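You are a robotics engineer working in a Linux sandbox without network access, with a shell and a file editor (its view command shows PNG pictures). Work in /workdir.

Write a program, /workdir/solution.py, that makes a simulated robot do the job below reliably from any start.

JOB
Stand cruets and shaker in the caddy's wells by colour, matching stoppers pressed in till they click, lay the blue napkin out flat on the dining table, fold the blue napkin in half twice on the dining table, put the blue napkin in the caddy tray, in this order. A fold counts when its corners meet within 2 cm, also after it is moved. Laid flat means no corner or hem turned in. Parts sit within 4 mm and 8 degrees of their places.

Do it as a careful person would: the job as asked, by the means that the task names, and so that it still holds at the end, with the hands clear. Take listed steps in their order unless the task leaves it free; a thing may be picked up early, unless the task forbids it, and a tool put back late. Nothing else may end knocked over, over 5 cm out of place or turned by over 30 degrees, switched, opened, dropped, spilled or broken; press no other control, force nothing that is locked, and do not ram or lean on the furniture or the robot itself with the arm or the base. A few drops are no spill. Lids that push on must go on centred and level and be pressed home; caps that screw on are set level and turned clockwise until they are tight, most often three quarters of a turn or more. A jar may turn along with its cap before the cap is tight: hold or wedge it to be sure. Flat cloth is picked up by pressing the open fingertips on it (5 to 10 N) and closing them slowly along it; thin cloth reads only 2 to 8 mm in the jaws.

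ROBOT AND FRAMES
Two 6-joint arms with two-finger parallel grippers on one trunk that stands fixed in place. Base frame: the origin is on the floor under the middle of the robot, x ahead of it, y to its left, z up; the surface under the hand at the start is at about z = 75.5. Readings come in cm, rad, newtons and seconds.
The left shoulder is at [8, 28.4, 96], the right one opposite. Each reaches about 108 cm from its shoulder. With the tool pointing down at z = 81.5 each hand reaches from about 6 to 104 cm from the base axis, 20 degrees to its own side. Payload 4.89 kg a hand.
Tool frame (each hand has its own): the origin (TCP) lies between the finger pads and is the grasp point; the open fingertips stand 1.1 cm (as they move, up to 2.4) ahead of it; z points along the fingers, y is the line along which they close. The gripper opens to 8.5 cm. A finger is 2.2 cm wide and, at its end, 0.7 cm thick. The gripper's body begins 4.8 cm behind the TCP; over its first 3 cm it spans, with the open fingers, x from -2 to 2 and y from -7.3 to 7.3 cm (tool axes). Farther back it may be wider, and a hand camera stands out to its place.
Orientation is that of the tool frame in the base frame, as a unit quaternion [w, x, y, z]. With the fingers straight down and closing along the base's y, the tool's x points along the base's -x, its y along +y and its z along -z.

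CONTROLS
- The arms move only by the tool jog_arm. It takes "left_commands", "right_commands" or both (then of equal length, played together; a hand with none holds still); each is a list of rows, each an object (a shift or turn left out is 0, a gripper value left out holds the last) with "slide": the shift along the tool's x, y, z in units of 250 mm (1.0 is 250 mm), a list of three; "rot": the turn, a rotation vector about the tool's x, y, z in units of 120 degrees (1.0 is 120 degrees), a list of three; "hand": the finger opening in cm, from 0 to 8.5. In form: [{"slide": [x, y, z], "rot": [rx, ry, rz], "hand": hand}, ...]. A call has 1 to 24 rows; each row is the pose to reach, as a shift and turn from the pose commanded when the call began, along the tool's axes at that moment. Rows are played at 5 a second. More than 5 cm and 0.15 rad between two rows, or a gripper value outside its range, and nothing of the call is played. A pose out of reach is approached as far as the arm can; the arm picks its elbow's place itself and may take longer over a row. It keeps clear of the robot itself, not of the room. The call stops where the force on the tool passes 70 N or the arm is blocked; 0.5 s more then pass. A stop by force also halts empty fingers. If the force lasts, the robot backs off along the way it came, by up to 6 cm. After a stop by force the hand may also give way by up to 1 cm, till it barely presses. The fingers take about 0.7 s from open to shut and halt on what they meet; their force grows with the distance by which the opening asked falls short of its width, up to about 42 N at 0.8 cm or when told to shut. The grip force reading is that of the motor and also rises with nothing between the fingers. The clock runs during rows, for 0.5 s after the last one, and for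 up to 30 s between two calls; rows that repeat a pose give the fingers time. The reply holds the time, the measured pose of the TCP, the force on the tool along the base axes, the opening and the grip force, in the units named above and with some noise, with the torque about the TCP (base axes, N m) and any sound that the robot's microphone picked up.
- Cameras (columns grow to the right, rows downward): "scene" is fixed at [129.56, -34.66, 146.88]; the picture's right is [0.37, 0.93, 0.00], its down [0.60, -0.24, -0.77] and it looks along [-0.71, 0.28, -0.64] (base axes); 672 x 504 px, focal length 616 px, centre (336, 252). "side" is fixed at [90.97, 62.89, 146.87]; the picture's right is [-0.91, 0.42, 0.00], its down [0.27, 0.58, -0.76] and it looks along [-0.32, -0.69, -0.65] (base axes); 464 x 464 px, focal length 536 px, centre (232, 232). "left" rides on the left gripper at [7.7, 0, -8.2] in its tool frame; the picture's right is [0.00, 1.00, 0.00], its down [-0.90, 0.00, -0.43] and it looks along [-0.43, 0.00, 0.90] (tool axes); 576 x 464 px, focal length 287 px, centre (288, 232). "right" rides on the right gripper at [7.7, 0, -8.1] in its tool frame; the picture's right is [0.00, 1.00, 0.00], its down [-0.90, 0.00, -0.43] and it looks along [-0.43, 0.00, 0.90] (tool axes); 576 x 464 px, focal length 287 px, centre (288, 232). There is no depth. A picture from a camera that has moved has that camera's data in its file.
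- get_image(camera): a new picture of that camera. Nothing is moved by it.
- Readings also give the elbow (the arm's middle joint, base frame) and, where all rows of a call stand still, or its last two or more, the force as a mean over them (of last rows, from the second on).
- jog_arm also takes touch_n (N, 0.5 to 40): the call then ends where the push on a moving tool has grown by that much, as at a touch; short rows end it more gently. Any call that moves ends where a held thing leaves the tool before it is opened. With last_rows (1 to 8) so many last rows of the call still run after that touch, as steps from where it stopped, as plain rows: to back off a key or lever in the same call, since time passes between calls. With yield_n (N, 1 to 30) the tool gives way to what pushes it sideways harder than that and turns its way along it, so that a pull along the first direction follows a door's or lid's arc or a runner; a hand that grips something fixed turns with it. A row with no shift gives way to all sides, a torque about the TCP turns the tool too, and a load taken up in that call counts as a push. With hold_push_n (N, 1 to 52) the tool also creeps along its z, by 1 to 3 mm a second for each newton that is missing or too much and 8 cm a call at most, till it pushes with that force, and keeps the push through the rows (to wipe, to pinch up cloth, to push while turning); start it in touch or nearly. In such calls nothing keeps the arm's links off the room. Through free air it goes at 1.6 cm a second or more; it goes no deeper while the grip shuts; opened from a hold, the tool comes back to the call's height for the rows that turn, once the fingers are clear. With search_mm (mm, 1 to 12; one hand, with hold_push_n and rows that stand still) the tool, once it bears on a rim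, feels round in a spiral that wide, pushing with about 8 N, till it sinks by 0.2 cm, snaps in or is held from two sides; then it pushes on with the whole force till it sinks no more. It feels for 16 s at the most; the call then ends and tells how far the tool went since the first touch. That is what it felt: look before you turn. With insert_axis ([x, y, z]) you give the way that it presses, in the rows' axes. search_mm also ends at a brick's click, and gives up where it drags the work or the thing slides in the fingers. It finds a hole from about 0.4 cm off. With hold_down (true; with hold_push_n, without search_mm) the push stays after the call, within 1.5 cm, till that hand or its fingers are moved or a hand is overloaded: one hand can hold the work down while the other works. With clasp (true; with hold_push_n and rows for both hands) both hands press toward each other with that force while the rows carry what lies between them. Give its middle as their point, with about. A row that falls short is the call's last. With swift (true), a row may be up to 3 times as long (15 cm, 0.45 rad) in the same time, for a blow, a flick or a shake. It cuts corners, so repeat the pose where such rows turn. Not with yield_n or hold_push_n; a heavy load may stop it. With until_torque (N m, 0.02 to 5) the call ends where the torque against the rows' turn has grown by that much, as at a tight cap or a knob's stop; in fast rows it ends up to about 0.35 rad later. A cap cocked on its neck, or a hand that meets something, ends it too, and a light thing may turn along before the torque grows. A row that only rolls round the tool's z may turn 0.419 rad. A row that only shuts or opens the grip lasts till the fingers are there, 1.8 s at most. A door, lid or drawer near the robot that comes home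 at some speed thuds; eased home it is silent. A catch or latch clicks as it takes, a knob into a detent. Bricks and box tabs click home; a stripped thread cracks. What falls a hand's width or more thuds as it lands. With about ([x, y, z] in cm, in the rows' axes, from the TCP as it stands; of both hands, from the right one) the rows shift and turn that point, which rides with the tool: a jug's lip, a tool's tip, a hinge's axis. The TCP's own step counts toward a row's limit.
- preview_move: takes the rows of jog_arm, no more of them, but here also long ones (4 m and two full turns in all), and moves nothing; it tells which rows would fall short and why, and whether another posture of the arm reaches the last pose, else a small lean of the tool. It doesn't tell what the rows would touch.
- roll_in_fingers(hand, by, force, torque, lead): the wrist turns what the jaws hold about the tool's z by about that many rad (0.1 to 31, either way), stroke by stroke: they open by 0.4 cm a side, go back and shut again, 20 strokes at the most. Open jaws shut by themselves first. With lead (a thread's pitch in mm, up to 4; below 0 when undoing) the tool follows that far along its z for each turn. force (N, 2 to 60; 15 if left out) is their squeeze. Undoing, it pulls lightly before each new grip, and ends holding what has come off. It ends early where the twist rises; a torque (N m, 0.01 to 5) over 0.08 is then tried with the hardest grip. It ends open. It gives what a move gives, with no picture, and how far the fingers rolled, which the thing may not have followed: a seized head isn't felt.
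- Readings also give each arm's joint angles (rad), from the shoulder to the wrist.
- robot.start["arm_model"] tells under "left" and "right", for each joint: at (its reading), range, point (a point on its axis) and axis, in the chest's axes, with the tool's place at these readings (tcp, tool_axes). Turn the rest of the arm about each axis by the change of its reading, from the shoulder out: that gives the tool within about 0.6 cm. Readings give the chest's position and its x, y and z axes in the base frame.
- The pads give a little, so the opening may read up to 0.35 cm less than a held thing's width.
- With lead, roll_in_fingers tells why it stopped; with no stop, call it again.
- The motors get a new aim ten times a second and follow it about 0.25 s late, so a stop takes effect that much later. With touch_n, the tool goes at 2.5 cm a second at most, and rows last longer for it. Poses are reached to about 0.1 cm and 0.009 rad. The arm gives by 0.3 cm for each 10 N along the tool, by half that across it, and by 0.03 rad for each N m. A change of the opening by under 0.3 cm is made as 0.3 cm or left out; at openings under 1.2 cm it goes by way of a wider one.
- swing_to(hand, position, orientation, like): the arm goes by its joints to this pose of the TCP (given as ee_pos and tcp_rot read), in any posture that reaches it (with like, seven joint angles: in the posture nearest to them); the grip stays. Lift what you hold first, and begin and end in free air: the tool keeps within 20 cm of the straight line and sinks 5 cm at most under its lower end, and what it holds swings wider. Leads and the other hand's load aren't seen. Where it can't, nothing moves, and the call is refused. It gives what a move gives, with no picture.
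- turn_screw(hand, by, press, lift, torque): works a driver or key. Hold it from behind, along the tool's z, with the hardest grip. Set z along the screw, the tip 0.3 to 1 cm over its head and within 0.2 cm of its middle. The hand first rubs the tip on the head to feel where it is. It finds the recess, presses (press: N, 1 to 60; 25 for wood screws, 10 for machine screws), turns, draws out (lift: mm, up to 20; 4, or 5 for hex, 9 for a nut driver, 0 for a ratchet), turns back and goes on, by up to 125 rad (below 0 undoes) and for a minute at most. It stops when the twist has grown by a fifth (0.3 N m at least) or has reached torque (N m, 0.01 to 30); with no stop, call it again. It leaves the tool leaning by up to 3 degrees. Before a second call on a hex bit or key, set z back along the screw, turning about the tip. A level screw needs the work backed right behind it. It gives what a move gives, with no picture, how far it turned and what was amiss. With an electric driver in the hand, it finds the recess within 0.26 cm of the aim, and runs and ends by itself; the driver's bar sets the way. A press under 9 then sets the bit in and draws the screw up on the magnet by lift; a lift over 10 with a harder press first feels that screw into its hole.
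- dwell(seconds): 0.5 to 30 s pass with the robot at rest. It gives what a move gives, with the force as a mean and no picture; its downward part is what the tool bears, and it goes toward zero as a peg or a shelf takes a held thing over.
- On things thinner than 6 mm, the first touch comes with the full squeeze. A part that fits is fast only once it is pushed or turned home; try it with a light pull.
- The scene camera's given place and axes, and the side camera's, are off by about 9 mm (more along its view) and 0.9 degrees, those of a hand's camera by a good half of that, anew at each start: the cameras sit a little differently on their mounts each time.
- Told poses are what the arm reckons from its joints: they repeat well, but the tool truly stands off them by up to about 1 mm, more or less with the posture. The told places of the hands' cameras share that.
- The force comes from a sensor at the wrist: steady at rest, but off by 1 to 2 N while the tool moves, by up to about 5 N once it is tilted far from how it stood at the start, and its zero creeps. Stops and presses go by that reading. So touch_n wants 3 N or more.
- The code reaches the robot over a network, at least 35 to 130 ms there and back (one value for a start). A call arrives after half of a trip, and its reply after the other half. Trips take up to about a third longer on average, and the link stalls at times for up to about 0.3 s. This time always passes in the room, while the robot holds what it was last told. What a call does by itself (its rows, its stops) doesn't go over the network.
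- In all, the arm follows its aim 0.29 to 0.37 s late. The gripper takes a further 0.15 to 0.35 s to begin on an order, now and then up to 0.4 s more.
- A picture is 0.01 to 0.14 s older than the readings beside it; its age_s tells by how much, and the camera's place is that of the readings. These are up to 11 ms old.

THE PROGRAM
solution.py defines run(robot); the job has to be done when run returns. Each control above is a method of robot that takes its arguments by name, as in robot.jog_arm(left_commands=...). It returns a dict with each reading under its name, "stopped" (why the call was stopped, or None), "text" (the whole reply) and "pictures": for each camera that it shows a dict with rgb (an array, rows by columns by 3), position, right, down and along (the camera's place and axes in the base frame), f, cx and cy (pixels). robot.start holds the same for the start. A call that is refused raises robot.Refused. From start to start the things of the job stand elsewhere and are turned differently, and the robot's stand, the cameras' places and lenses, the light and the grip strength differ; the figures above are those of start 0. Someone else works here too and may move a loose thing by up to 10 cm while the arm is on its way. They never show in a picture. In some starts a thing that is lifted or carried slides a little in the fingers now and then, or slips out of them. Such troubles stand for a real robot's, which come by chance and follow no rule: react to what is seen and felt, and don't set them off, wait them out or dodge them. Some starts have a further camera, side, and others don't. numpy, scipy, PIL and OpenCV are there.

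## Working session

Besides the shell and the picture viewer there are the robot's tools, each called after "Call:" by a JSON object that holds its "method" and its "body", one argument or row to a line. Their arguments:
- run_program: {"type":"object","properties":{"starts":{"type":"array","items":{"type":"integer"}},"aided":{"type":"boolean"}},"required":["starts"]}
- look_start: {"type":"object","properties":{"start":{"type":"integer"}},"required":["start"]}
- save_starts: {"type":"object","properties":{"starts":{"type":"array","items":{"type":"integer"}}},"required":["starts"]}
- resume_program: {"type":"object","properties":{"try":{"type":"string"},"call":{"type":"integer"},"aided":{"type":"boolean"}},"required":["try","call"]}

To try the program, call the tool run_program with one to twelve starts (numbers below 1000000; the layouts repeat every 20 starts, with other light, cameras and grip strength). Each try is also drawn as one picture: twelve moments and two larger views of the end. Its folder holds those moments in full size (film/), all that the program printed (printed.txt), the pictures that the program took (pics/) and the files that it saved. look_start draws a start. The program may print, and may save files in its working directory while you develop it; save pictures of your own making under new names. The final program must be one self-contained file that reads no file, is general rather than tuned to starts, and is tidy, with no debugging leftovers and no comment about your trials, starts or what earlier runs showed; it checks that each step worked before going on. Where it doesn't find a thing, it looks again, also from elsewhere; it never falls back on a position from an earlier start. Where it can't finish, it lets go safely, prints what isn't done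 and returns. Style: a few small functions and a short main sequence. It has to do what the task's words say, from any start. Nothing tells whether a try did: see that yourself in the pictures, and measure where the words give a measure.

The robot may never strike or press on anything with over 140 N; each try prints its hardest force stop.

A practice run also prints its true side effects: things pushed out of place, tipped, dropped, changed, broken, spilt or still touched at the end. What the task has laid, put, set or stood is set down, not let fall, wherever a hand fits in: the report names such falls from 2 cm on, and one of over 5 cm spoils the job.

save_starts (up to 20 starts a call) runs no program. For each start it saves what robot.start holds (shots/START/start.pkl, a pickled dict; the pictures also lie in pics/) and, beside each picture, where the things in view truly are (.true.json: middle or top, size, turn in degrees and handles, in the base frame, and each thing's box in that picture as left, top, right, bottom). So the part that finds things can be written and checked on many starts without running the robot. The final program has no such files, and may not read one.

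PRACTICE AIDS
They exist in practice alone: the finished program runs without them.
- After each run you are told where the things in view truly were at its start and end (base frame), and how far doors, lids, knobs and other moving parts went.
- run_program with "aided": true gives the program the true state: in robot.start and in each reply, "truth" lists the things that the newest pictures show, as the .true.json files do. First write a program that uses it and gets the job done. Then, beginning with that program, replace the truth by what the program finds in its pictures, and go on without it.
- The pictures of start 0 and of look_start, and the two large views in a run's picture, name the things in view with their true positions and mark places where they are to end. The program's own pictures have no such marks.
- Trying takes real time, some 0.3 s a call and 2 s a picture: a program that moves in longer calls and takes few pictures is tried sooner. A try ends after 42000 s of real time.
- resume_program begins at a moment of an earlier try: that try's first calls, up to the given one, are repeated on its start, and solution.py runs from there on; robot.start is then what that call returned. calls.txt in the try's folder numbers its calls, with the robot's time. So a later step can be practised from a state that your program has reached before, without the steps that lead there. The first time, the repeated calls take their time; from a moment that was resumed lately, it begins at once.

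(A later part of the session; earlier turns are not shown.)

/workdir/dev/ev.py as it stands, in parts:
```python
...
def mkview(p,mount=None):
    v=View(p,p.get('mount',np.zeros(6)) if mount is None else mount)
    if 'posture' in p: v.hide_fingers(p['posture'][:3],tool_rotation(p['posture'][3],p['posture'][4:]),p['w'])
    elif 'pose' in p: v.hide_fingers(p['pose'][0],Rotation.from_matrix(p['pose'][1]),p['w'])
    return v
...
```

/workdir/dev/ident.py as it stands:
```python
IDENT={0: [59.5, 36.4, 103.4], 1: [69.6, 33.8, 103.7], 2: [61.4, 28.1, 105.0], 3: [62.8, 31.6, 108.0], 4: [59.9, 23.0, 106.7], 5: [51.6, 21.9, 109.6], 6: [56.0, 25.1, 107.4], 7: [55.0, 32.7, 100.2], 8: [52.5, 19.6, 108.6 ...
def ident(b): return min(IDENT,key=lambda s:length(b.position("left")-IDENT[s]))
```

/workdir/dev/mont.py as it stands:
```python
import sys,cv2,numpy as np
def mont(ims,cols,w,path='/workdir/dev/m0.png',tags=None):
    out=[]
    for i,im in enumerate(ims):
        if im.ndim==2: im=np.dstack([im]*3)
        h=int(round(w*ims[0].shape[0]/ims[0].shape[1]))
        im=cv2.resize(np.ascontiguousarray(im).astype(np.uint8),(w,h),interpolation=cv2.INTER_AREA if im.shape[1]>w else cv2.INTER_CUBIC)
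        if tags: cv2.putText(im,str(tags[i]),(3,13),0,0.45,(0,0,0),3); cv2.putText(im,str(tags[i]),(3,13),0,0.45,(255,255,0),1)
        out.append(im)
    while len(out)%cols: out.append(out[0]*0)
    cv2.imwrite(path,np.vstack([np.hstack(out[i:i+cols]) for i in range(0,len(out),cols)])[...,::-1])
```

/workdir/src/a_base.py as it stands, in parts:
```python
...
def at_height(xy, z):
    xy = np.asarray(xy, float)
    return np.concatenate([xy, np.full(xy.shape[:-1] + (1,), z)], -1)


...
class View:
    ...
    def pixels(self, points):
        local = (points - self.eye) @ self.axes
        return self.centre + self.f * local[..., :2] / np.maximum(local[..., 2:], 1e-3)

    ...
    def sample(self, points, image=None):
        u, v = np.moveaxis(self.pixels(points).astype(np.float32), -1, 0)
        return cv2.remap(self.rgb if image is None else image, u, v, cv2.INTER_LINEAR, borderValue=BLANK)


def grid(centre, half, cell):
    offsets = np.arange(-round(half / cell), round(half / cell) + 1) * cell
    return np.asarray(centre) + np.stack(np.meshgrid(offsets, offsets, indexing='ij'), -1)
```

```bash
cd /workdir; for d in $(ls -d runs/029_*); do echo == $d; grep -v -E '^  (gather|half)' $d/notes.txt | cut -c1-140 | sed 's/  hang/ h/; s/top 7.*//' | awk '/^ h|relaid/{printf "%s",$0; next}{printf "\n%s",$0}'; echo; done
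```

```text
== runs/029_start0

flat t 24 open 0.33 area 0.33 flaw 10.32 diag 21.5 19.2
flat t 73 open 0.95 area 0.95 flaw 1.38 diag 38.1 39.4
flat t 102 open 0.96 area 0.95 flaw 1.15 diag 39.3 40.3
flat t 132 open 0.98 area 0.97 flaw 0.92 diag 41.9 40.6 h AD(0.3 0.8) BC(0.4 0.0) 0.2 0.2
T (6, 8.5, 3) top 3.7/3.7 low 3.3/3.6 lifted top 5.1/4.8 low 3.0/4.7 0.95 0.95 h AD(3.6 2.6) BC(2.2 -0.4) 0.2 0.2  relaid AD(2.8 3.7) BC(1.7 0.1) 2.49 2.52
T (2, 6, 10) top 2.8/2.8 low 3.1/1.7 lifted top 5.2/4.6 low 5.6/3.3 0.45 0.25 h AD(4.2 2.6) BC(0.8 1.6) 0.2 0.28  relaid AD(2.2 3.7) BC(-6.9 2.8) 2.52 2.49
T (6, 6, 6) top 1.6/1.1 low 1.4/0.1 lifted top 3.4/2.8 low 3.3/0.9 0.31 0.31 h AD(5.0 3.8) BC(0.2 1.2) 0.2 0.2  relaid AD(3.7 4.9) BC(-3.8 0.0) 2.52 2.49
T (2, 8.5, 6) top 4.4/4.1 low 6.4/2.4 lifted top 5.0/5.9 low 8.4/4.2 0.48 0.36 h AD(8.7 1.1) BC(2.7 2.3) 0.2 0.25  relaid AD(7.5 3.5) BC(-0.3 -0.3) 2.52 2.52
T (2, 8.5, 10) top 4.3/4.6 low 3.8/3.9 lifted top 5.9/6.7 low 6.5/5.2 0.48 0.31 h A(-5.4 -11.1) B(-1.9 9.4) C(1.9 11.2) D(3.9 -9.4) MAX 23.4 0.28 0.25  relaid AD(7.9 3.3) BC(3.3 4.8) 2.49 2.55
STOP stopped in row 13 (left hand): the force on the tool passed its limit 
T (6, 8.5, 10) top 0.0/-0.0 low 0.0/-0.0 lifted top 0.0/-0.0 low 0.0/-0.0 0.0 0.0 h AD(9.4 1.8) BC(3.5 2.1) 0.25 0.28  relaid AD(8.1 3.8) BC(1.5 2.6) 2.52 2.49
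T (2, 6, 3) top 0.1/2.3 low 4.9/3.0 lifted top 3.6/3.5 low 8.9/2.9 0.36 0.25 h AD(10.6 -1.4) BC(3.2 1.0) 0.25 0.2  relaid AD(6.5 0.0) BC(2.0 0.8) 2.52 2.49
T (2, 8.5, 3) top 4.7/4.7 low 2.7/3.7 lifted top 6.9/6.6 low 4.3/5.5 0.45 0.31 h A(-6.2 -10.7) B(-1.0 9.6) C(1.0 9.9) D(4.3 -9.6) MAX 21.9 0.25 0.2  relaid AD(8.0 2.7) BC(-0.0 2.3) 2.55 2.49
TROUBLE an arm did not get to where it was sent
== runs/029_start1

flat t 24 open 0.33 area 0.33 flaw 10.29 diag 21.5 19.2
flat t 54 open 0.38 area 0.38 flaw 7.52 diag 22.9 21.9
flat t 98 open 0.74 area 0.74 flaw 3.45 diag 36.5 32.1
flat t 139 open 0.84 area 0.84 flaw 2.58 diag 38.1 36.9
flat t 182 open 0.4 area 0.4 flaw 9.96 diag 4.7 17.5
TROUBLE an arm did not get to where it was sent
== runs/029_start18

flat t 24 open 0.33 area 0.33 flaw 10.28 diag 21.5 19.2
flat t 64 open 0.89 area 0.9 flaw 2.3 diag 37.9 38.2
flat t 92 open 0.91 area 0.91 flaw 2.64 diag 41.9 38.8
flat t 110 open 0.99 area 1.0 flaw 0.68 diag 41.9 41.3 h AD(0.3 0.6) BC(0.5 0.1) 0.2 0.2
T (2.5, 18) top 1.1/1.6 low 0.3/0.4 lifted top 2.8/2.9 low 0.2/0.4 0.16 0.16 h AD(0.6 1.2) BC(1.7 -0.4) 0.2 0.36  relaid AD(0.2 1.1) BC(1.0 -0.2) 2.52 2.48
T (5, 10) top 2.8/2.4 low 2.8/3.0 lifted top 3.6/3.6 low 3.8/3.8 0.4 0.4 h AD(2.7 0.4) BC(1.6 0.2) 0.2 0.24  relaid AD(1.8 0.9) BC(1.3 -0.5) 2.52 2.56
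T (3.5, 10) top 1.2/1.3 low 1.0/1.9 lifted top 2.5/1.2 low 2.5/3.1 0.4 0.24 h AD(2.1 0.0) BC(0.4 0.4) 0.24 0.24  relaid AD(1.8 0.0) BC(-0.5 -0.8) 2.44 2.52
T (2.5, 5) top 1.0/0.1 low 1.1/0.1 lifted top 4.1/1.6 low 5.0/1.6 0.44 0.24 h AD(4.2 0.1) BC(0.4 -1.6) 0.32 0.24  relaid AD(0.9 -0.9) BC(0.0 -1.8) 2.52 2.56
T (3.5, 18) top 1.1/1.3 low 1.7/1.7 lifted top 2.0/2.1 low 3.4/3.1 0.68 0.24 h AD(3.3 -0.8) BC(0.7 -1.6) 0.52 0.8  relaid AD(0.5 -1.0) BC(0.2 -1.6) 2.48 2.52
T (5, 5) top 2.1/2.0 low 1.5/3.2 lifted top 4.0/5.8 low 3.2/8.8 0.32 0.24 h AD(3.1 1.2) BC(0.7 -2.3) 0.32 0.44  relaid AD(0.6 0.5) BC(0.3 -2.2) 2.48 2.52
T (2.5, 10) top 0.3/0.4 low 1.0/0.5 lifted top 1.2/1.5 low 0.8/0.6 1.04 0.88 h AD(3.5 1.9) BC(0.8 -2.0) 0.32 0.28  relaid AD(2.4 0.6) BC(0.3 -2.0) 2.52 2.48
T (5, 18) top 1.2/2.4 low 2.3/3.4 lifted top 1.5/4.2 low 3.0/5.6 0.92 0.92 h AD(4.9 0.1) BC(1.4 -1.0) 0.44 0.96  relaid AD(2.3 -0.4) BC(0.8 -1.3) 2.52 2.48
T (3.5, 5) top 0.5/0.5 low 0.9/1.0 lifted top 2.0/0.2 low 2.9/4.9 0.2 0.2 h AD(5.5 0.9) BC(2.4 -1.5) 0.88 0.28  relaid AD(2.6 0.3) BC(2.1 -1.6) 2.48 2.48
== runs/029_start2

flat t 24 open 0.33 area 0.33 flaw 10.27 diag 21.5 19.2
flat t 69 open 0.96 area 0.96 flaw 1.41 diag 41.3 39.3
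flat t 98 open 1.0 area 1.0 flaw 0.56 diag 41.9 41.3 h AD(0.2 0.4) BC(0.2 0.2) 0.24 0.19
T (2.5, 18) top 1.1/0.2 low 0.3/-0.0 lifted top 2.8/1.2 low 0.2/0.1 0.19 0.19 h AD(1.8 0.0) BC(0.9 -0.7) 0.83 0.19  relaid AD(1.8 0.0) BC(0.9 -0.7) 2.53 2.48
T (5, 10) top 1.2/1.8 low 1.9/2.2 lifted top 3.9/4.0 low 5.4/4.4 0.45 0.45 h AD(3.4 -0.4) BC(1.6 -0.4) 0.4 0.24  relaid AD(3.4 -0.3) BC(1.3 -0.5) 2.48 2.53
T (5, 5) top 1.2/1.3 low 1.3/1.5 lifted top 2.6/3.7 low 0.9/0.5 1.04 0.99 h AD(3.4 -0.2) BC(1.6 -0.4) 0.4 0.24  relaid AD(3.3 -0.1) BC(1.3 -0.4) 2.48 2.43
T (3.5, 18) top 1.0/0.7 low 1.4/0.6 lifted top 2.5/2.3 low 3.9/2.0 0.32 0.19 h AD(4.6 0.7) BC(2.5 -0.6) 0.29 0.24  relaid AD(-0.8 -0.1) BC(1.0 1.9) 2.48 2.53
T (5, 18) top 3.6/1.2 low 2.5/1.1 lifted top 5.4/3.2 low 4.3/3.0 1.04 0.4 h AD(6.6 1.7) BC(2.5 -0.9) 0.29 0.4  relaid AD(5.2 3.4) BC(2.5 -1.1) 2.48 2.48
T (3.5, 5) top -0.1/0.7 low 1.1/2.1 lifted top 0.9/1.6 low 2.7/5.1 0.24 0.24 h AD(7.1 3.5) BC(2.5 -1.4) 0.32 0.32  relaid AD(5.7 3.6) BC(2.6 -1.1) 2.53 2.53
T (3.5, 10) top -0.2/1.4 low 1.5/2.7 lifted top -1.2/3.2 low 4.1/5.6 0.29 0.24 h AD(10.5 1.6) BC(1.8 -3.2) 0.48 0.19  relaid AD(8.0 4.0) BC(1.9 -3.4) 2.48 2.48
STOP stopped in row 4 (right hand): the held thing left the tool; the comma
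T (2.5, 5) top -0.0/1.7 low 2.8/2.6 lifted top -0.0/1.2 low 2.5/2.3 0.45 0.0 h A(-5.5 -14.8) B(-2.0 13.2) C(2.0 11.0) D(8.6 -11.0) MAX 28.5 0.29 0.24  relaid A(5.7 -14.8) B(1.7 14.2) C(-1.7 11.1) D(-6.2 -11.1) MAX 29.3 2.48 2.56
T (2.5, 10) top 0.4/0.3 low 2.3/3.5 lifted top 0.5/1.4 low 2.6/5.9 0.19 0.19 h A(-5.5 -15.9) B(-2.8 12.8) C(2.8 11.2) D(7.8 -11.2) MAX 29.0 0.29 0.24  relaid A(5.5 -16.3) B(2.5 12.9) C(-2.5 11.1) D(-6.8 -11.1) MAX 29.4 2.48 2.56
== runs/029_start3

flat t 25 open 0.33 area 0.33 flaw 10.33 diag 21.5 19.2
flat t 68 open 0.91 area 0.91 flaw 1.8 diag 38.5 38.8
flat t 99 open 0.94 area 0.94 flaw 2.26 diag 41.6 39.4
flat t 118 open 0.99 area 1.0 flaw 0.64 diag 41.6 41.2 h AD(0.1 0.6) BC(0.5 0.1) 0.2 0.2
[[1.1, -19.4, 0.1], [1.1, 10.3, 0.9], [1.6, 10.4, 0.1], [1.2, -18.9, 0.1]]
  laid AD(-0.1 0.5) BC(-0.5 0.1) 2.48 2.48
[[0.6, -19.3, 0.1], [0.8, 10.3, 0.9], [1.4, 10.4, 0.1], [0.8, -18.8, 0.1]]
  pushed AD(-0.2 0.5) BC(-0.6 0.1) 0.0 0.0
nip 1.51 [-22.6, 0.4, -12.4]
[[0.6, -19.3, 0.1], [0.8, 10.3, 0.9], [1.4, 10.4, 0.1], [0.8, -18.8, 0.1]]
  pinch2 AD(0.0 0.4) BC(-0.6 0.1) 1.39 0.15
STOP stopped in row 3 (left hand): the held thing left the tool; the comman h2 AD(0.0 0.4) BC(-0.8 0.6) 0.0 0.15
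  down2 A(-4.7 -2.4) B(0.2 4.8) C(3.1 2.5) D(-0.2 -4.5) MAX 9.3 0.0 0.15
[[6.6, -14.4, 0.1], [11.6, -7.1, 0.1], [14.5, -9.5, 0.1], [11.1, -16.6, 0.1]]
  quarter 17.1x17.9 A(-4.8 -2.5) B(0.2 4.8) C(3.1 2.4) D(-0.2 -4.7) MAX 9.5 
nip 1.6 [-22.3, -0.3, -15.1]
  nip3 A(-4.8 -2.5) B(0.2 4.8) C(3.1 2.4) D(-0.2 -4.7) MAX 9.5 8.52 1.6
STOP stopped in row 3 (right hand): the held thing left the tool; the comma h3 A(0.0 -2.5) B(0.0 4.8) C(0.0 2.4) D(0.0 -4.7) MAX 9.5 8.52 0.0
  moved 18.0x18.0 A(-5.5 -2.3) B(0.9 5.3) C(3.3 2.3) D(-1.0 -4.7) MAX 10.2 
== runs/029_start8

flat t 24 open 0.33 area 0.33 flaw 10.3 diag 21.5 19.2
flat t 67 open 0.94 area 0.93 flaw 1.49 diag 37.5 38.6
flat t 98 open 0.95 area 0.95 flaw 1.14 diag 39.2 40.1
flat t 128 open 0.98 area 0.98 flaw 0.86 diag 41.9 40.8 h AD(0.5 0.5) BC(0.1 -0.1) 0.19 0.19
T (6, 6, 6) top 2.3/2.5 low 1.7/2.4 lifted top 3.3/3.9 low 1.1/3.8 0.93 0.87 h AD(1.1 0.7) BC(0.8 0.0) 0.43 0.28  relaid AD(0.2 1.4) BC(-0.8 2.2) 2.51 2.48
T (2, 8.5, 3) top 5.0/6.4 low 4.2/2.4 lifted  h AD(3.7 0.7) BC(0.6 3.4) 0.31 0.31  relaid AD(2.7 0.9) BC(0.1 3.0) 2.51 2.51
TROUBLE an arm did not get to where it was sent
```

```bash
cd /workdir/dev; python - <<'E'
import pickle,numpy as np,cv2
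from ev import *
L=pickle.load(open('/workdir/runs/029_start3/log.pkl','rb'))
print([t for t in L[-1]['truth'] if t['name']=='dining table'])
ims=[];T=[]
for p in L:
    if p['tag'] in('nip0','nip1') and len(ims)<2: ims.append(p['rgb'][:,56:520]); T.append(p['tag']); print(p['posture'].round(2),p['w'])
p=[p for p in L if p['tag']=='half'][-1]; v=mkview(p); g=grid((48,-5),20,.1)[::-1,::-1]; im=v.sample(at_height(g,75.5)).copy()
for x in(45,): im[int(round((68-x)*10)),::6]=255
ims.append(im); T.append('half')
p=[p for p in L if p['tag']=='pushed'][-1]; v=mkview(p); ims.append(cv2.getRectSubPix(p['rgb'],(240,240),tuple(map(float,v.pixels(np.array([52,-5,77.])))))); T.append('pushed')
mont(ims,4,400,tags=T)
E
```

```text
[{'name': 'dining table', 'top': [85.0, -5.0, 75.5], 'size': [136.0, 80.0], 'yaw': 90.0}]
[ 43.61  -4.25  76.96 -89.91 -42.28   0.3 ] 7.04
[ 4.213e+01 -4.380e+00  7.679e+01 -9.026e+01 -3.995e+01  1.000e-02] 1.51
```

View /workdir/dev/m0.png

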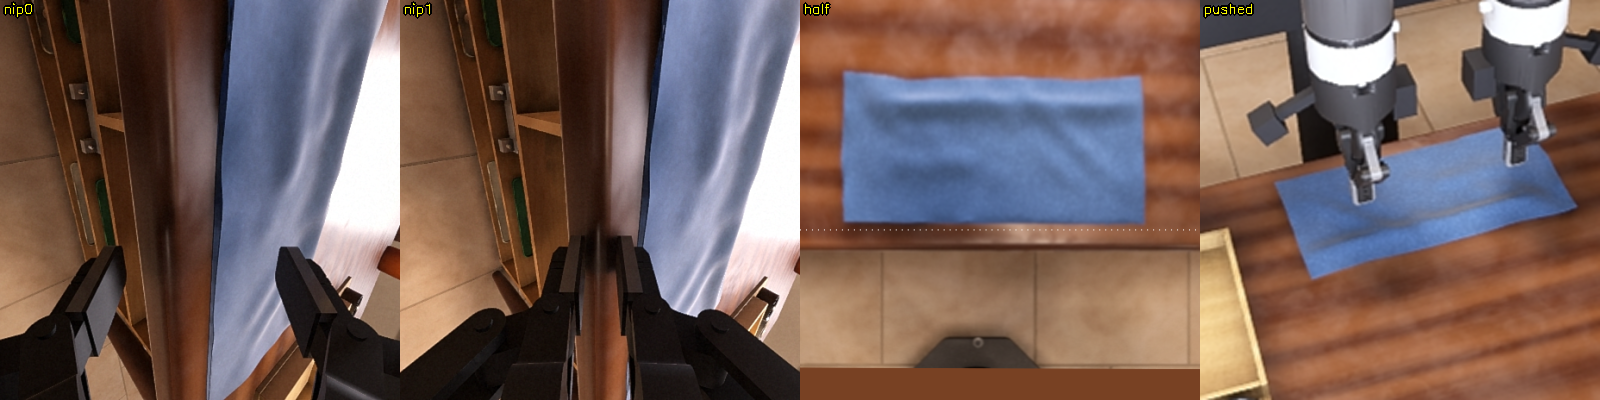

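```bash
cd /workdir; ls; ls src dev; wc -l src/*.py; cat src/a_base.py
```

```text
__pycache__
dev
pics
runs
shots
solution.py
src
start0
dev:
cl.py
e1.py
e10.py
e11.py
e12.py
e13.py
e2.py
e20.py
e21.py
e22.py
e23.py
e24.py
e25.py
e3.py
e30.py
e31.py
e32.py
e33.py
e34.py
e35.py
e36.py
e4.py
e5.py
e6.py
e7.py
e8.py
e9.py
ev.py
hook.py
ident.py
lib0.py
m0.png
m1.png
m2.png
mk.sh
mock.py
mont.py
sh.py
show.py
summ.py
t1.py
t2.py
t3.py
t4.py
t5.py
t6.py
t7.py
v0.py

src:
a_base.py
b_find.py
c_survey.py
e_cloth.py
  188 src/a_base.py
  139 src/b_find.py
  118 src/c_survey.py
  193 src/e_cloth.py
  638 total
from collections import namedtuple

import cv2
import numpy as np
from scipy.ndimage import gaussian_filter1d, minimum_filter1d
from scipy.optimize import least_squares, linear_sum_assignment
from scipy.spatial.transform import Rotation

TABLE = 75.5
HANDS = ('left', 'right')
SIDE = {'left': 1, 'right': -1}
ARM_BASE = {'left': np.array([6.0, 42.0]), 'right': np.array([6.0, -42.0])}
OPEN, SHUT = 8.5, 0.0
BLANK = (120, 65, 35)

Aim = namedtuple('Aim', 'xy z yaw lean grip', defaults=[None] * 5)


class Trouble(Exception):
    """A step did not work out."""


def unit(degrees):
    return np.array([np.cos(np.radians(degrees)), np.sin(np.radians(degrees))])


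def bearing(v):
    return np.degrees(np.arctan2(v[1], v[0]))


def length(v):
    return np.linalg.norm(v, axis=-1)


def wrapped(degrees):
    return (degrees + 180) % 360 - 180


def at_height(xy, z):
    xy = np.asarray(xy, float)
    return np.concatenate([xy, np.full(xy.shape[:-1] + (1,), z)], -1)


def fingertip(opening):
    """How far the fingertips stand ahead of the TCP."""
    return float(np.interp(opening, [0, 2.5, 4, 6, 8.5], [2.38, 2.37, 2.26, 1.89, 1.07]))


def tool_rotation(yaw, lean):
    """The tool points down, turned by yaw, with its top tipped toward lean (degrees)."""
    tipped = Rotation.from_rotvec([-lean[1], lean[0], 0], degrees=True)
    return tipped * Rotation.from_euler('yz', [180, yaw], degrees=True)


def stooped(hand, pose):
    """The pose with the tool leaning toward its arm as far as it takes to reach it."""
    pose = pose.copy()
    for _ in range(40):
        wrist = pose[:3] + tool_rotation(0, pose[4:]).apply([0, 0, -24.2])
        inward = ARM_BASE[hand] - wrist[:2]
        if np.hypot(length(inward) - 10.7, wrist[2] - 96) < 80.5:
            break
        pose[4:] += unit(bearing(inward))
    return pose


class Bot:
    """The robot with its latest readings and the corrections of its hand cameras."""

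    def __init__(self, robot):
        self.robot = robot
        self.state = dict(robot.start)
        self.mount = {hand: np.zeros(6) for hand in HANDS}
        self.heard = ''

    def position(self, hand):
        return np.array(self.state[hand + '_ee_pos'], float)

    def rotation(self, hand):
        return Rotation.from_quat(np.roll(self.state[hand + '_tcp_rot'], -1))

    def opening(self, hand):
        return self.state[hand + '_grip_width']

    def force(self, hand):
        return np.array(self.state[hand + '_ft_force'], float)

    def posture(self, hand):
        """x, y, z, yaw and lean of a tool, the yaw within the wrist's range."""
        rotation = self.rotation(hand)
        up = rotation.apply([0, 0, -1])
        lean = unit(bearing(up)) * np.degrees(np.arctan2(length(up[:2]), up[2]))
        yaw = (tool_rotation(0, lean).inv() * rotation).as_euler('zyx', degrees=True)[0]
        low = -180 - 30 * SIDE[hand]
        return np.r_[self.position(hand), (-yaw - low) % 360 + low, lean]

    def rows(self, hand, steps):
        origin, back = self.position(hand), self.rotation(hand).inv()
        return [{'slide': (back.apply(pose[:3] - origin) / 25).tolist(),
                 'rot': ((back * tool_rotation(pose[3], pose[4:])).as_rotvec(degrees=True) / 120).tolist(),
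                 **({} if grip is None else {'hand': float(grip)})} for pose, grip in steps]

    def steps(self, paths, step):
        """Cuts the hands' ways from aim to aim into rows that they play together."""
        last = {hand: self.posture(hand) for hand in paths}
        goals = {hand: pose.copy() for hand, pose in last.items()}
        steps = {hand: [] for hand in paths}
        for aims in zip(*paths.values()):
            for goal, aim in zip(goals.values(), aims):
                for part, value in zip((slice(2), 2, 3, slice(4, 6)), aim):
                    goal[part] = goal[part] if value is None else value
            legs = {hand: stooped(hand, goals[hand]) - last[hand] for hand in paths}
            count = int(max(max(length(leg[:3]) / step, (abs(leg[3]) + length(leg[4:])) / 7.5)
                            for leg in legs.values())) + 1
            for hand, aim in zip(paths, aims):
                steps[hand] += [(last[hand] + legs[hand] * (k + 1) / count, aim.grip) for k in range(count)]
                last[hand] = last[hand] + legs[hand]
        return steps

    def move(self, paths, step=4.0, **options):
        """Takes each hand through its aims; returns why it was stopped, or None."""
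        steps = self.steps(paths, step)
        self.heard = ''
        for first in range(0, len(steps[next(iter(paths))]), 24):
            rows = {hand + '_commands': self.rows(hand, steps[hand][first:first + 24]) for hand in paths}
            try:
                reply = self.robot.jog_arm(**rows, **options)
            except self.robot.Refused as refusal:
                raise Trouble(f'a move was refused: {refusal}')
            self.state.update(reply)
            self.heard += reply.get('heard') or ''
            if reply['stopped']:
                return reply['stopped']
            lag = max(length(self.position(hand) - steps[hand][:first + 24][-1][0][:3]) for hand in paths)
            if lag > 2 and 'hold_push_n' not in options:
                raise Trouble('an arm did not get to where it was sent')
        return None

    def go(self, hand, *aims, **options):
        return self.move({hand: aims}, **options)

    def wait(self, seconds):
        self.state.update(self.robot.dwell(seconds=seconds))

    def view(self, camera):
        reply = self.robot.get_image(camera=camera)
        self.state.update(reply)
        view = View(reply['pictures'][camera], self.mount.get(camera, np.zeros(6)))
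        if camera in HANDS:
            view.hide_fingers(self.position(camera), self.rotation(camera), self.opening(camera))
        return view


class View:
    """A picture and its camera, corrected by a shift and a turn in the camera's own axes."""

    def __init__(self, picture, mount):
        self.picture, self.rgb, self.masked = picture, picture['rgb'], picture['rgb'].copy()
        axes = np.array([picture['right'], picture['down'], picture['along']], float).T
        self.eye = np.asarray(picture['position'], float) + axes @ mount[:3]
        self.axes = axes @ Rotation.from_rotvec(mount[3:]).as_matrix()
        self.f, self.centre = picture['f'], np.array([picture['cx'], picture['cy']]) - 0.5

    def hide_fingers(self, position, rotation, opening):
        """Paints over the camera's own hand in the masked copy of the picture."""
        gap, tip = opening / 2 - 0.3, fingertip(opening) + 0.3
        for side in (1, -1):
            box = [(x, side * y, z) for x in (-1.6, 1.6)
                   for y, z in ((gap, tip), (gap + 1.8, tip), (gap + 3.5, -1.5), (8, -4), (min(gap, 2), -4))]
            corners = self.pixels(position + rotation.apply(box))
            cv2.fillConvexPoly(self.masked, cv2.convexHull(np.int32(corners)), BLANK)

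    def pixels(self, points):
        local = (points - self.eye) @ self.axes
        return self.centre + self.f * local[..., :2] / np.maximum(local[..., 2:], 1e-3)

    def on_plane(self, pixels, z):
        rays = at_height((pixels - self.centre) / self.f, 1.0) @ self.axes.T
        return (self.eye + rays * (z - self.eye[2]) / rays[..., 2:])[..., :2]

    def sample(self, points, image=None):
        u, v = np.moveaxis(self.pixels(points).astype(np.float32), -1, 0)
        return cv2.remap(self.rgb if image is None else image, u, v, cv2.INTER_LINEAR, borderValue=BLANK)


def grid(centre, half, cell):
    offsets = np.arange(-round(half / cell), round(half / cell) + 1) * cell
    return np.asarray(centre) + np.stack(np.meshgrid(offsets, offsets, indexing='ij'), -1)
```

```bash
cd /workdir; cat src/e_cloth.py; cat dev/cl.py; cat dev/hook.py; cat dev/mk.sh
```

```text
NAPKIN = 29.5

Corner = namedtuple('Corner', 'score xy inward')
Bite = namedtuple('Bite', 'xy yaw opening drift', defaults=[(0, 0)])


def napkin_outline(view, near, z=TABLE + 0.2):
    """The napkin's outline, anticlockwise, a point each millimetre, taken half way up the edge's blur."""
    points = grid(near, 30, 0.1)
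    image = view.sample(at_height(points, z), view.masked).astype(np.float32)
    rough = np.uint8(likeness(image, 'blue') > 0.5)
    blueness = cv2.GaussianBlur(image[..., 2] - image[..., 0], (0, 0), 1.5)
    inside, outside = (cv2.erode(mask, np.ones((9, 9))).astype(np.float32) for mask in (rough, 1 - rough))
    cloth, ground = (cv2.GaussianBlur(blueness * mask, (0, 0), 8) / (cv2.GaussianBlur(mask, (0, 0), 8) + 1e-6)
                     for mask in (inside, outside))
    outline = largest_patch((inside > 0) | (outside == 0) & (blueness > (cloth + ground) / 2), points)
    if area(outline) < 40:
        raise Trouble('the napkin is not in view')
    outline = gaussian_filter1d(outline, 1.5, axis=0, mode='wrap')
    outline = outline if cv2.contourArea(np.float32(outline), True) > 0 else outline[::-1]
    way = np.cumsum(length(outline - np.roll(outline, 1, 0)))
    return np.stack([np.interp(np.arange(0, way[-1], 0.1), way, part) for part in outline.T], -1)


def sharp_corners(outline):
    """The outline's tips in their order, scored by how much they look like a corner of the cloth."""
    def legs(reach):
        return ((np.roll(outline, shift, 0) - outline) @ [1, 1j] for shift in (-reach, reach))

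    (ahead, behind), (near_ahead, near_behind) = legs(30), legs(10)
    wide, narrow = (np.angle(b / a, deg=True) % 360 for a, b in ((ahead, behind), (near_ahead, near_behind)))
    straight = ramp(np.minimum(abs(ahead), abs(behind)), 2.3, 2.85)
    scores = 0.05 + straight * np.exp(-((wide - 88) / 35) ** 2) * ramp(narrow, 145, 115)
    tips = np.flatnonzero((narrow == minimum_filter1d(narrow, 40, mode='wrap')) & (narrow < 165))
    return [Corner(scores[k], outline[k], np.angle(ahead[k], deg=True) + wide[k] / 2) for k in tips]


def best_hem(outline):
    """For each hand a tip: the likeliest ends of a hem that runs across, else the best tip alone."""
    corners = sharp_corners(outline)
    best = max(corners, key=lambda corner: corner.score)
    choices = [(0.03, {'left' if best.xy[1] > outline[:, 1].mean() + 4 else 'right': best})]
    for k, first in enumerate(corners):
        between = 0
        for second in corners[k + 1:] + corners[:k]:
            hem = second.xy - first.xy
            fits = ramp(length(hem), 18, 23) * ramp(length(hem), 35, 31) * ramp(abs(hem[1]) / length(hem), 0.5, 0.8)
            ends = dict(zip(HANDS, (second, first) if hem[1] > 0 else (first, second)))
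            choices.append((first.score * second.score * (1.1 - between) * fits, ends))
            between = max(between, second.score)
    return max(choices, key=lambda choice: choice[0])[1]


def corners_of(outline, heading):
    """The near right, near left, far left and far right corner, looking along the heading."""
    local = Frame(outline.mean(0), heading).inner(outline)
    return outline[np.argmax(local @ [[-1, -1, 1, 1], [-1, 1, 1, -1]], 0)]


def see_napkin(bot, near, height=40):
    """Looks at the napkin from right above, with the other hand out of the way."""
    park(bot, 'left')
    for _ in range(3):
        outline = napkin_outline(look(bot, 'right', near, height), near)
        middle = box_of(outline)[0].origin
        if length(middle - near) < 6:
            break
        near = middle
    return outline


def touch_down(bot, bites):
    bot.move({hand: [Aim(bite.xy, TABLE + 13, bite.yaw, (0, 0), bite.opening), Aim(z=TABLE + 4.5)]
              for hand, bite in bites.items()})
    for hand, bite in bites.items():
        bot.go(hand, Aim(z=TABLE + fingertip(bite.opening) - 0.6), step=0.4, touch_n=4)


def gather(bot, bites, push=7):
    """Presses the open fingertips on the cloth and closes them slowly along it."""
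    touch_down(bot, bites)
    count = int(1.5 * max(bite.opening for bite in bites.values()))
    bot.move({hand: [Aim(bite.xy + np.multiply(bite.drift, 1 - grip / bite.opening),
                         bot.position(hand)[2] + fingertip(grip) - fingertip(bite.opening), grip=grip)
                     for grip in (bite.opening, *np.linspace(bite.opening, 1.3, count), SHUT, SHUT)]
              for hand, bite in bites.items()}, hold_push_n=push)


def holding(bot, hands):
    return [hand for hand in hands if bot.opening(hand) > 0.1]


def spread_back(bot, ways, opening, drag=(0, 0)):
    """Opens the fingers on the table so that the outer one draws the gathered cloth out flat, and lifts them."""
    grips = (SHUT, SHUT, *np.arange(1.3, opening, 0.7), opening, opening)
    bot.move({hand: [Aim(bot.position(hand)[:2] + way * grip / 2, grip=grip) for grip in grips]
              + [Aim(bot.position(hand)[:2] + way * opening / 2 + drag), Aim()]
              for hand, way in ways.items()}, step=0.8, hold_push_n=4)
    bot.move({hand: [Aim(z=TABLE + 13)] for hand in ways}, step=2)


def trail_down(bot, ends, heading, drop, travel, lean=0, floor=TABLE):
    """Lays hanging cloth down by drawing it along the heading; the fingertips stop over the ends."""
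    way, (across, up) = unit(heading), fingertip(SHUT) * unit(90 - lean)
    course = ((0, drop + 2), (0.3, 0.85 * drop), (0.6, 0.5 * drop), (0.82, 0.18 * drop), (0.92, 1), (1, 0.3 + lean / 60))
    paths = {hand: [Aim(end + way * ((part - 1) * travel + across), floor + height + up, lean=way * lean)
                    for part, height in course] for hand, end in ends.items()}
    bot.move({hand: path[:1] for hand, path in paths.items()}, step=2.5)
    bot.move({hand: path[1:] for hand, path in paths.items()}, step=1.8)


def pull_taut(bot):
    """Moves the hands apart till the hem between them is just taut; returns how far apart they are."""
    def pull():
        bot.wait(0.5)
        return (bot.force('right') - bot.force('left'))[1] / 2

    slack, middle = pull(), (bot.position('left') + bot.position('right'))[:2] / 2
    bot.move({hand: [Aim(middle + (0, 15 * SIDE[hand]))] for hand in HANDS}, step=0.25, touch_n=3)
    return length(bot.position('left') - bot.position('right')) - np.clip(pull() - slack - 0.5, 0, 6) / 5


def shake_out(bot, outline, site, opening):
    """Lifts the napkin by the ends of a hem or by one corner, lets it hang open and trails it down on the site."""
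    corners = best_hem(outline)
    ahead = 1 if np.mean([corner.xy[0] for corner in corners.values()]) > outline[:, 0].mean() else -1
    outward = {hand: bearing((ahead, SIDE[hand])) for hand in corners}
    bites, yaws = {}, {}
    for hand, corner in corners.items():
        turn = wrapped(outward[hand] + 180 - corner.inward)
        yaws[hand] = (corner.inward + turn / 2) % 180 - 90 + turn / 2
        bites[hand] = Bite(corner.xy + (opening / 2 + 1) * unit(corner.inward), yaws[hand] - turn, opening)
    gather(bot, bites)
    if len(holding(bot, bites)) < len(bites):
        return spread_back(bot, {hand: -unit(corner.inward) for hand, corner in corners.items()}, opening)
    paired = len(bites) == 2
    heading, size = (90 - 90 * ahead, NAPKIN) if paired else (*outward.values(), 1.35 * NAPKIN)
    start = site - (size / 2 - 3) * unit(heading)
    bot.move({hand: [Aim(z=TABLE + 14), Aim(start + (0, 9.5 * paired * SIDE[hand]), TABLE + size + 4, yaws[hand])]
              for hand in bites}, step=2.5)
    span = pull_taut(bot) if len(holding(bot, bites)) == 2 else 19 * paired
    ends = {hand: site + (size / 2 - 4.5) * unit(heading) + (0, SIDE[hand] * span / 2) for hand in bites}
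    trail_down(bot, ends, heading, size - 3, size)
    spread_back(bot, {hand: unit(outward[hand]) for hand in bites}, opening + 0.4)


def stretch(bot, corners):
    """Draws opposite corners apart with the fingertips till the diagonals have their length."""
    for left, right in sorted((corners[[1, 3]], corners[[2, 0]]), key=lambda pair: length(pair[0] - pair[1])):
        way, slack = unit(bearing(left - right)), np.sqrt(2) * NAPKIN - length(left - right)
        if slack < 0.5:
            continue
        tips = {'left': left - 1.3 * way, 'right': right + 1.3 * way}
        touch_down(bot, {hand: Bite(tip, bearing(way) - 90, SHUT) for hand, tip in tips.items()})
        bot.move({hand: [Aim(), Aim(tip + SIDE[hand] * way * slack / 2), Aim()] for hand, tip in tips.items()},
                 step=0.4, hold_push_n=4)
        bot.move({hand: [Aim(z=TABLE + 8)] for hand in HANDS}, step=2)


def flaw(outline, sides):
    """How far an outline is from a rectangle with these sides at the worst place."""
    frame, half = box_of(outline)
    return max(abs(np.sort(2 * half) - np.sort(sides)).max(), -(abs(frame.inner(outline)) - half).max(1).min(),
               *(length(frame.inner(outline) - half * signs).min() / 1.4 for signs in ((1, 1), (1, -1), (-1, 1), (-1, -1))))


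def let_go(bot, hands, opening=2.5):
    """Opens the fingers a little and draws them off the cloth along their length."""
    bot.move({hand: [Aim(grip=opening), Aim()] for hand in hands})
    backs = {hand: bot.position(hand) + bot.rotation(hand).apply([0, 0, -4]) for hand in hands}
    bot.move({hand: [Aim(back[:2], back[2]), Aim(z=TABLE + 15, lean=(0, 0))] for hand, back in backs.items()}, step=2)


def fold(bot, outline, heading, site, line, opening, inset, push, lean):
    """Lifts the cloth by its middle line across the heading, so that the halves hang together, and lays it down."""
    corners = corners_of(outline, heading)
    ends = {'left': corners[[1, 2]].mean(0), 'right': corners[[0, 3]].mean(0)}
    across, flap = bearing(ends['left'] - ends['right']), length(corners[2:].mean(0) - corners[:2].mean(0)) / 2
    half = length(ends['left'] - ends['right']) / 2 - inset
    gather(bot, {hand: Bite(end - SIDE[hand] * inset * unit(across) + (0.25, 0), across - 90 - 90 * SIDE[hand], opening)
                 for hand, end in ends.items()}, push)
    turns = np.linspace(across, line, 4)[1:]
    bot.move({hand: [Aim(z=TABLE + flap + 4)]
              + [Aim(site - (4, 0) + SIDE[hand] * half * unit(turn), yaw=turn - 90 - 90 * SIDE[hand]) for turn in turns]
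              for hand in HANDS}, step=2)
    if len(holding(bot, HANDS)) < 2:
        note('EMPTY', bot.opening('left'), bot.opening('right'))
    rel(bot, 'hang')
    ends = {hand: site + (flap / 2 - 1) * unit(line + 90) + SIDE[hand] * half * unit(line) for hand in HANDS}
    trail_down(bot, ends, line + 90, flap - opening / 2, flap + 4, lean)
    let_go(bot, HANDS)
def nap(b,tag,cams=('scene',)):
    for c in cams: pic(b,c,tag)
    t=truth(b,'blue napkin')
    if not t: return None
    K=np.array(t['own_corners']); d=lambda i,j: round(float(length(K[i]-K[j])),1)
    note(tag,'t',round(b.state['t']),'open',t['lies_open'],'top',t['top_z'],'AD BC AB DC AC BD',d(0,3),d(1,2),d(0,1),d(2,3),d(0,2),d(1,3),K.tolist(),b.opening('left'),b.opening('right'))
    return K
def quickcal(b):
    T={t['name']:t for t in b.state['truth']}; cd=T['table caddy']; F=Frame(np.array(cd['centre'][:2]),cd['yaw']+90); F=Frame(F.outer([-3.1,0]),F.heading)
    L=[(np.array(t['centre'][:2]),t['foot_top_z'][1],(CRUET if 'cruet' in n else STOPPER).rims) for n,t in T.items() if 'cruet' in n or 'stopper' in n]
    calibrate(b,{'left':L,'right':[(w,RIM,RING) for w in F.outer(WELLS)]}); [p.update(tag='cal') for p in LOG]
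    return F,np.array(T['dining table']['top'][:2])
def rel(b,tag,cam='scene'):
    cam and pic(b,cam,tag); t=truth(b,'blue napkin')
    if not t: note(tag,'unseen'); return
    K=np.array(t['own_corners']); hang='hang' in tag
    if length(K[:,None]-K).max()>24 and length(K[0]-K[3])<12 and length(K[1]-K[2])<12:
        v=unit(bearing(K[1]-K[0])); u=unit(bearing(v)+90)
        txt=' '.join('%s(%.1f %.1f)'%(n,d[2] if hang else d[:2]@u,d[:2]@v) for n,d in (('AD',K[3]-K[0]),('BC',K[2]-K[1])))
    else:
        D=K-np.median(K,0); txt=' '.join('%s(%.1f %.1f)'%(n,d[2] if hang else d[0],d[1]) for n,d in zip('ABCD',D))+' MAX %.1f'%length(K[:,None]-K).max()
    note(' ',tag,txt,*([b.opening('left'),b.opening('right')] if b.opening('right')<5 else ['top',t['top_z']]))
_move=Bot.move
def _chk(self,paths,step=4.,**o):
    r=_move(self,paths,step,**o)
    if r and 'touch_n' not in o: note('STOP',r[:70])
    return r
Bot.move=_chk
def seen(b,near,tag,H=40):
    TAG[0]=tag; o=see_napkin(b,near,H); F,h=box_of(o); t=truth(b,'blue napkin'); K=np.array(t['own_corners']); d=lambda i,j: round(float(length(K[i]-K[j])),1)
    if tag=='flat': note(tag,'t',round(b.state['t']),'open',t['lies_open'],'area',area(o)/NAPKIN**2,'flaw',flaw(o,[NAPKIN]*2),'diag',d(0,2),d(1,3))
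    else: rel(b,tag+' %.1fx%.1f'%tuple(2*h),None)
    return o
def flatten(b,site):
    n=0
    for k in range(8):
        o=seen(b,site,'flat'); a=area(o)/NAPKIN**2
        if flaw(o,[NAPKIN]*2)<FLAT+.2*n: return o
        if a>.85 and n<3: stretch(b,corners_of(o,box_of(o)[0].heading)); n+=1
        else: shake_out(b,o,site,4 if k%3==0 and a<.5 else 5.5); n=0
    raise Trouble('not flat')
_taut=pull_taut
def pull_taut(b):
    r=_taut(b);  return r
_gather=gather
def gather(b,bites,*a,**k):
    _gather(b,bites,*a,**k); note('  gather',*[b.opening(h) for h in bites])
    for h in bites: pic(b,h,'gather')
def run(robot):
    b=Bot(robot)
    try: job(b)
    except Trouble as t: print('TROUBLE',t); note('TROUBLE',t)
    finally: dump()
FLAT=0.6


import pickle as _pk
LOG=[]; TAG=['']
_view=Bot.view
def _logview(self,camera):
    v=_view(self,camera); p=dict(v.picture,cam=camera,tag=TAG[0],truth=self.state.get('truth'),mount=self.mount.get(camera,np.zeros(6)).copy(),t=self.state['t'])
    if camera in HANDS: p['posture']=self.posture(camera); p['w']=self.opening(camera)
    LOG.append(p); return v
Bot.view=_logview
def pic(b,cam,tag): TAG[0]=tag; return b.view(cam)
def truth(b,n): return next((t for t in b.state.get('truth') or [] if t['name']==n),None)
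def dump(): _pk.dump(LOG,open('log.pkl','wb'))
def note(*a): print(*[np.round(x,2).tolist() if isinstance(x,(np.ndarray,float,np.floating)) else x for x in a],file=open('notes.txt','a'))
cd /workdir; cat src/[a-y]_*.py dev/hook.py dev/ident.py "${@}" > solution.py; python -m py_compile solution.py
```

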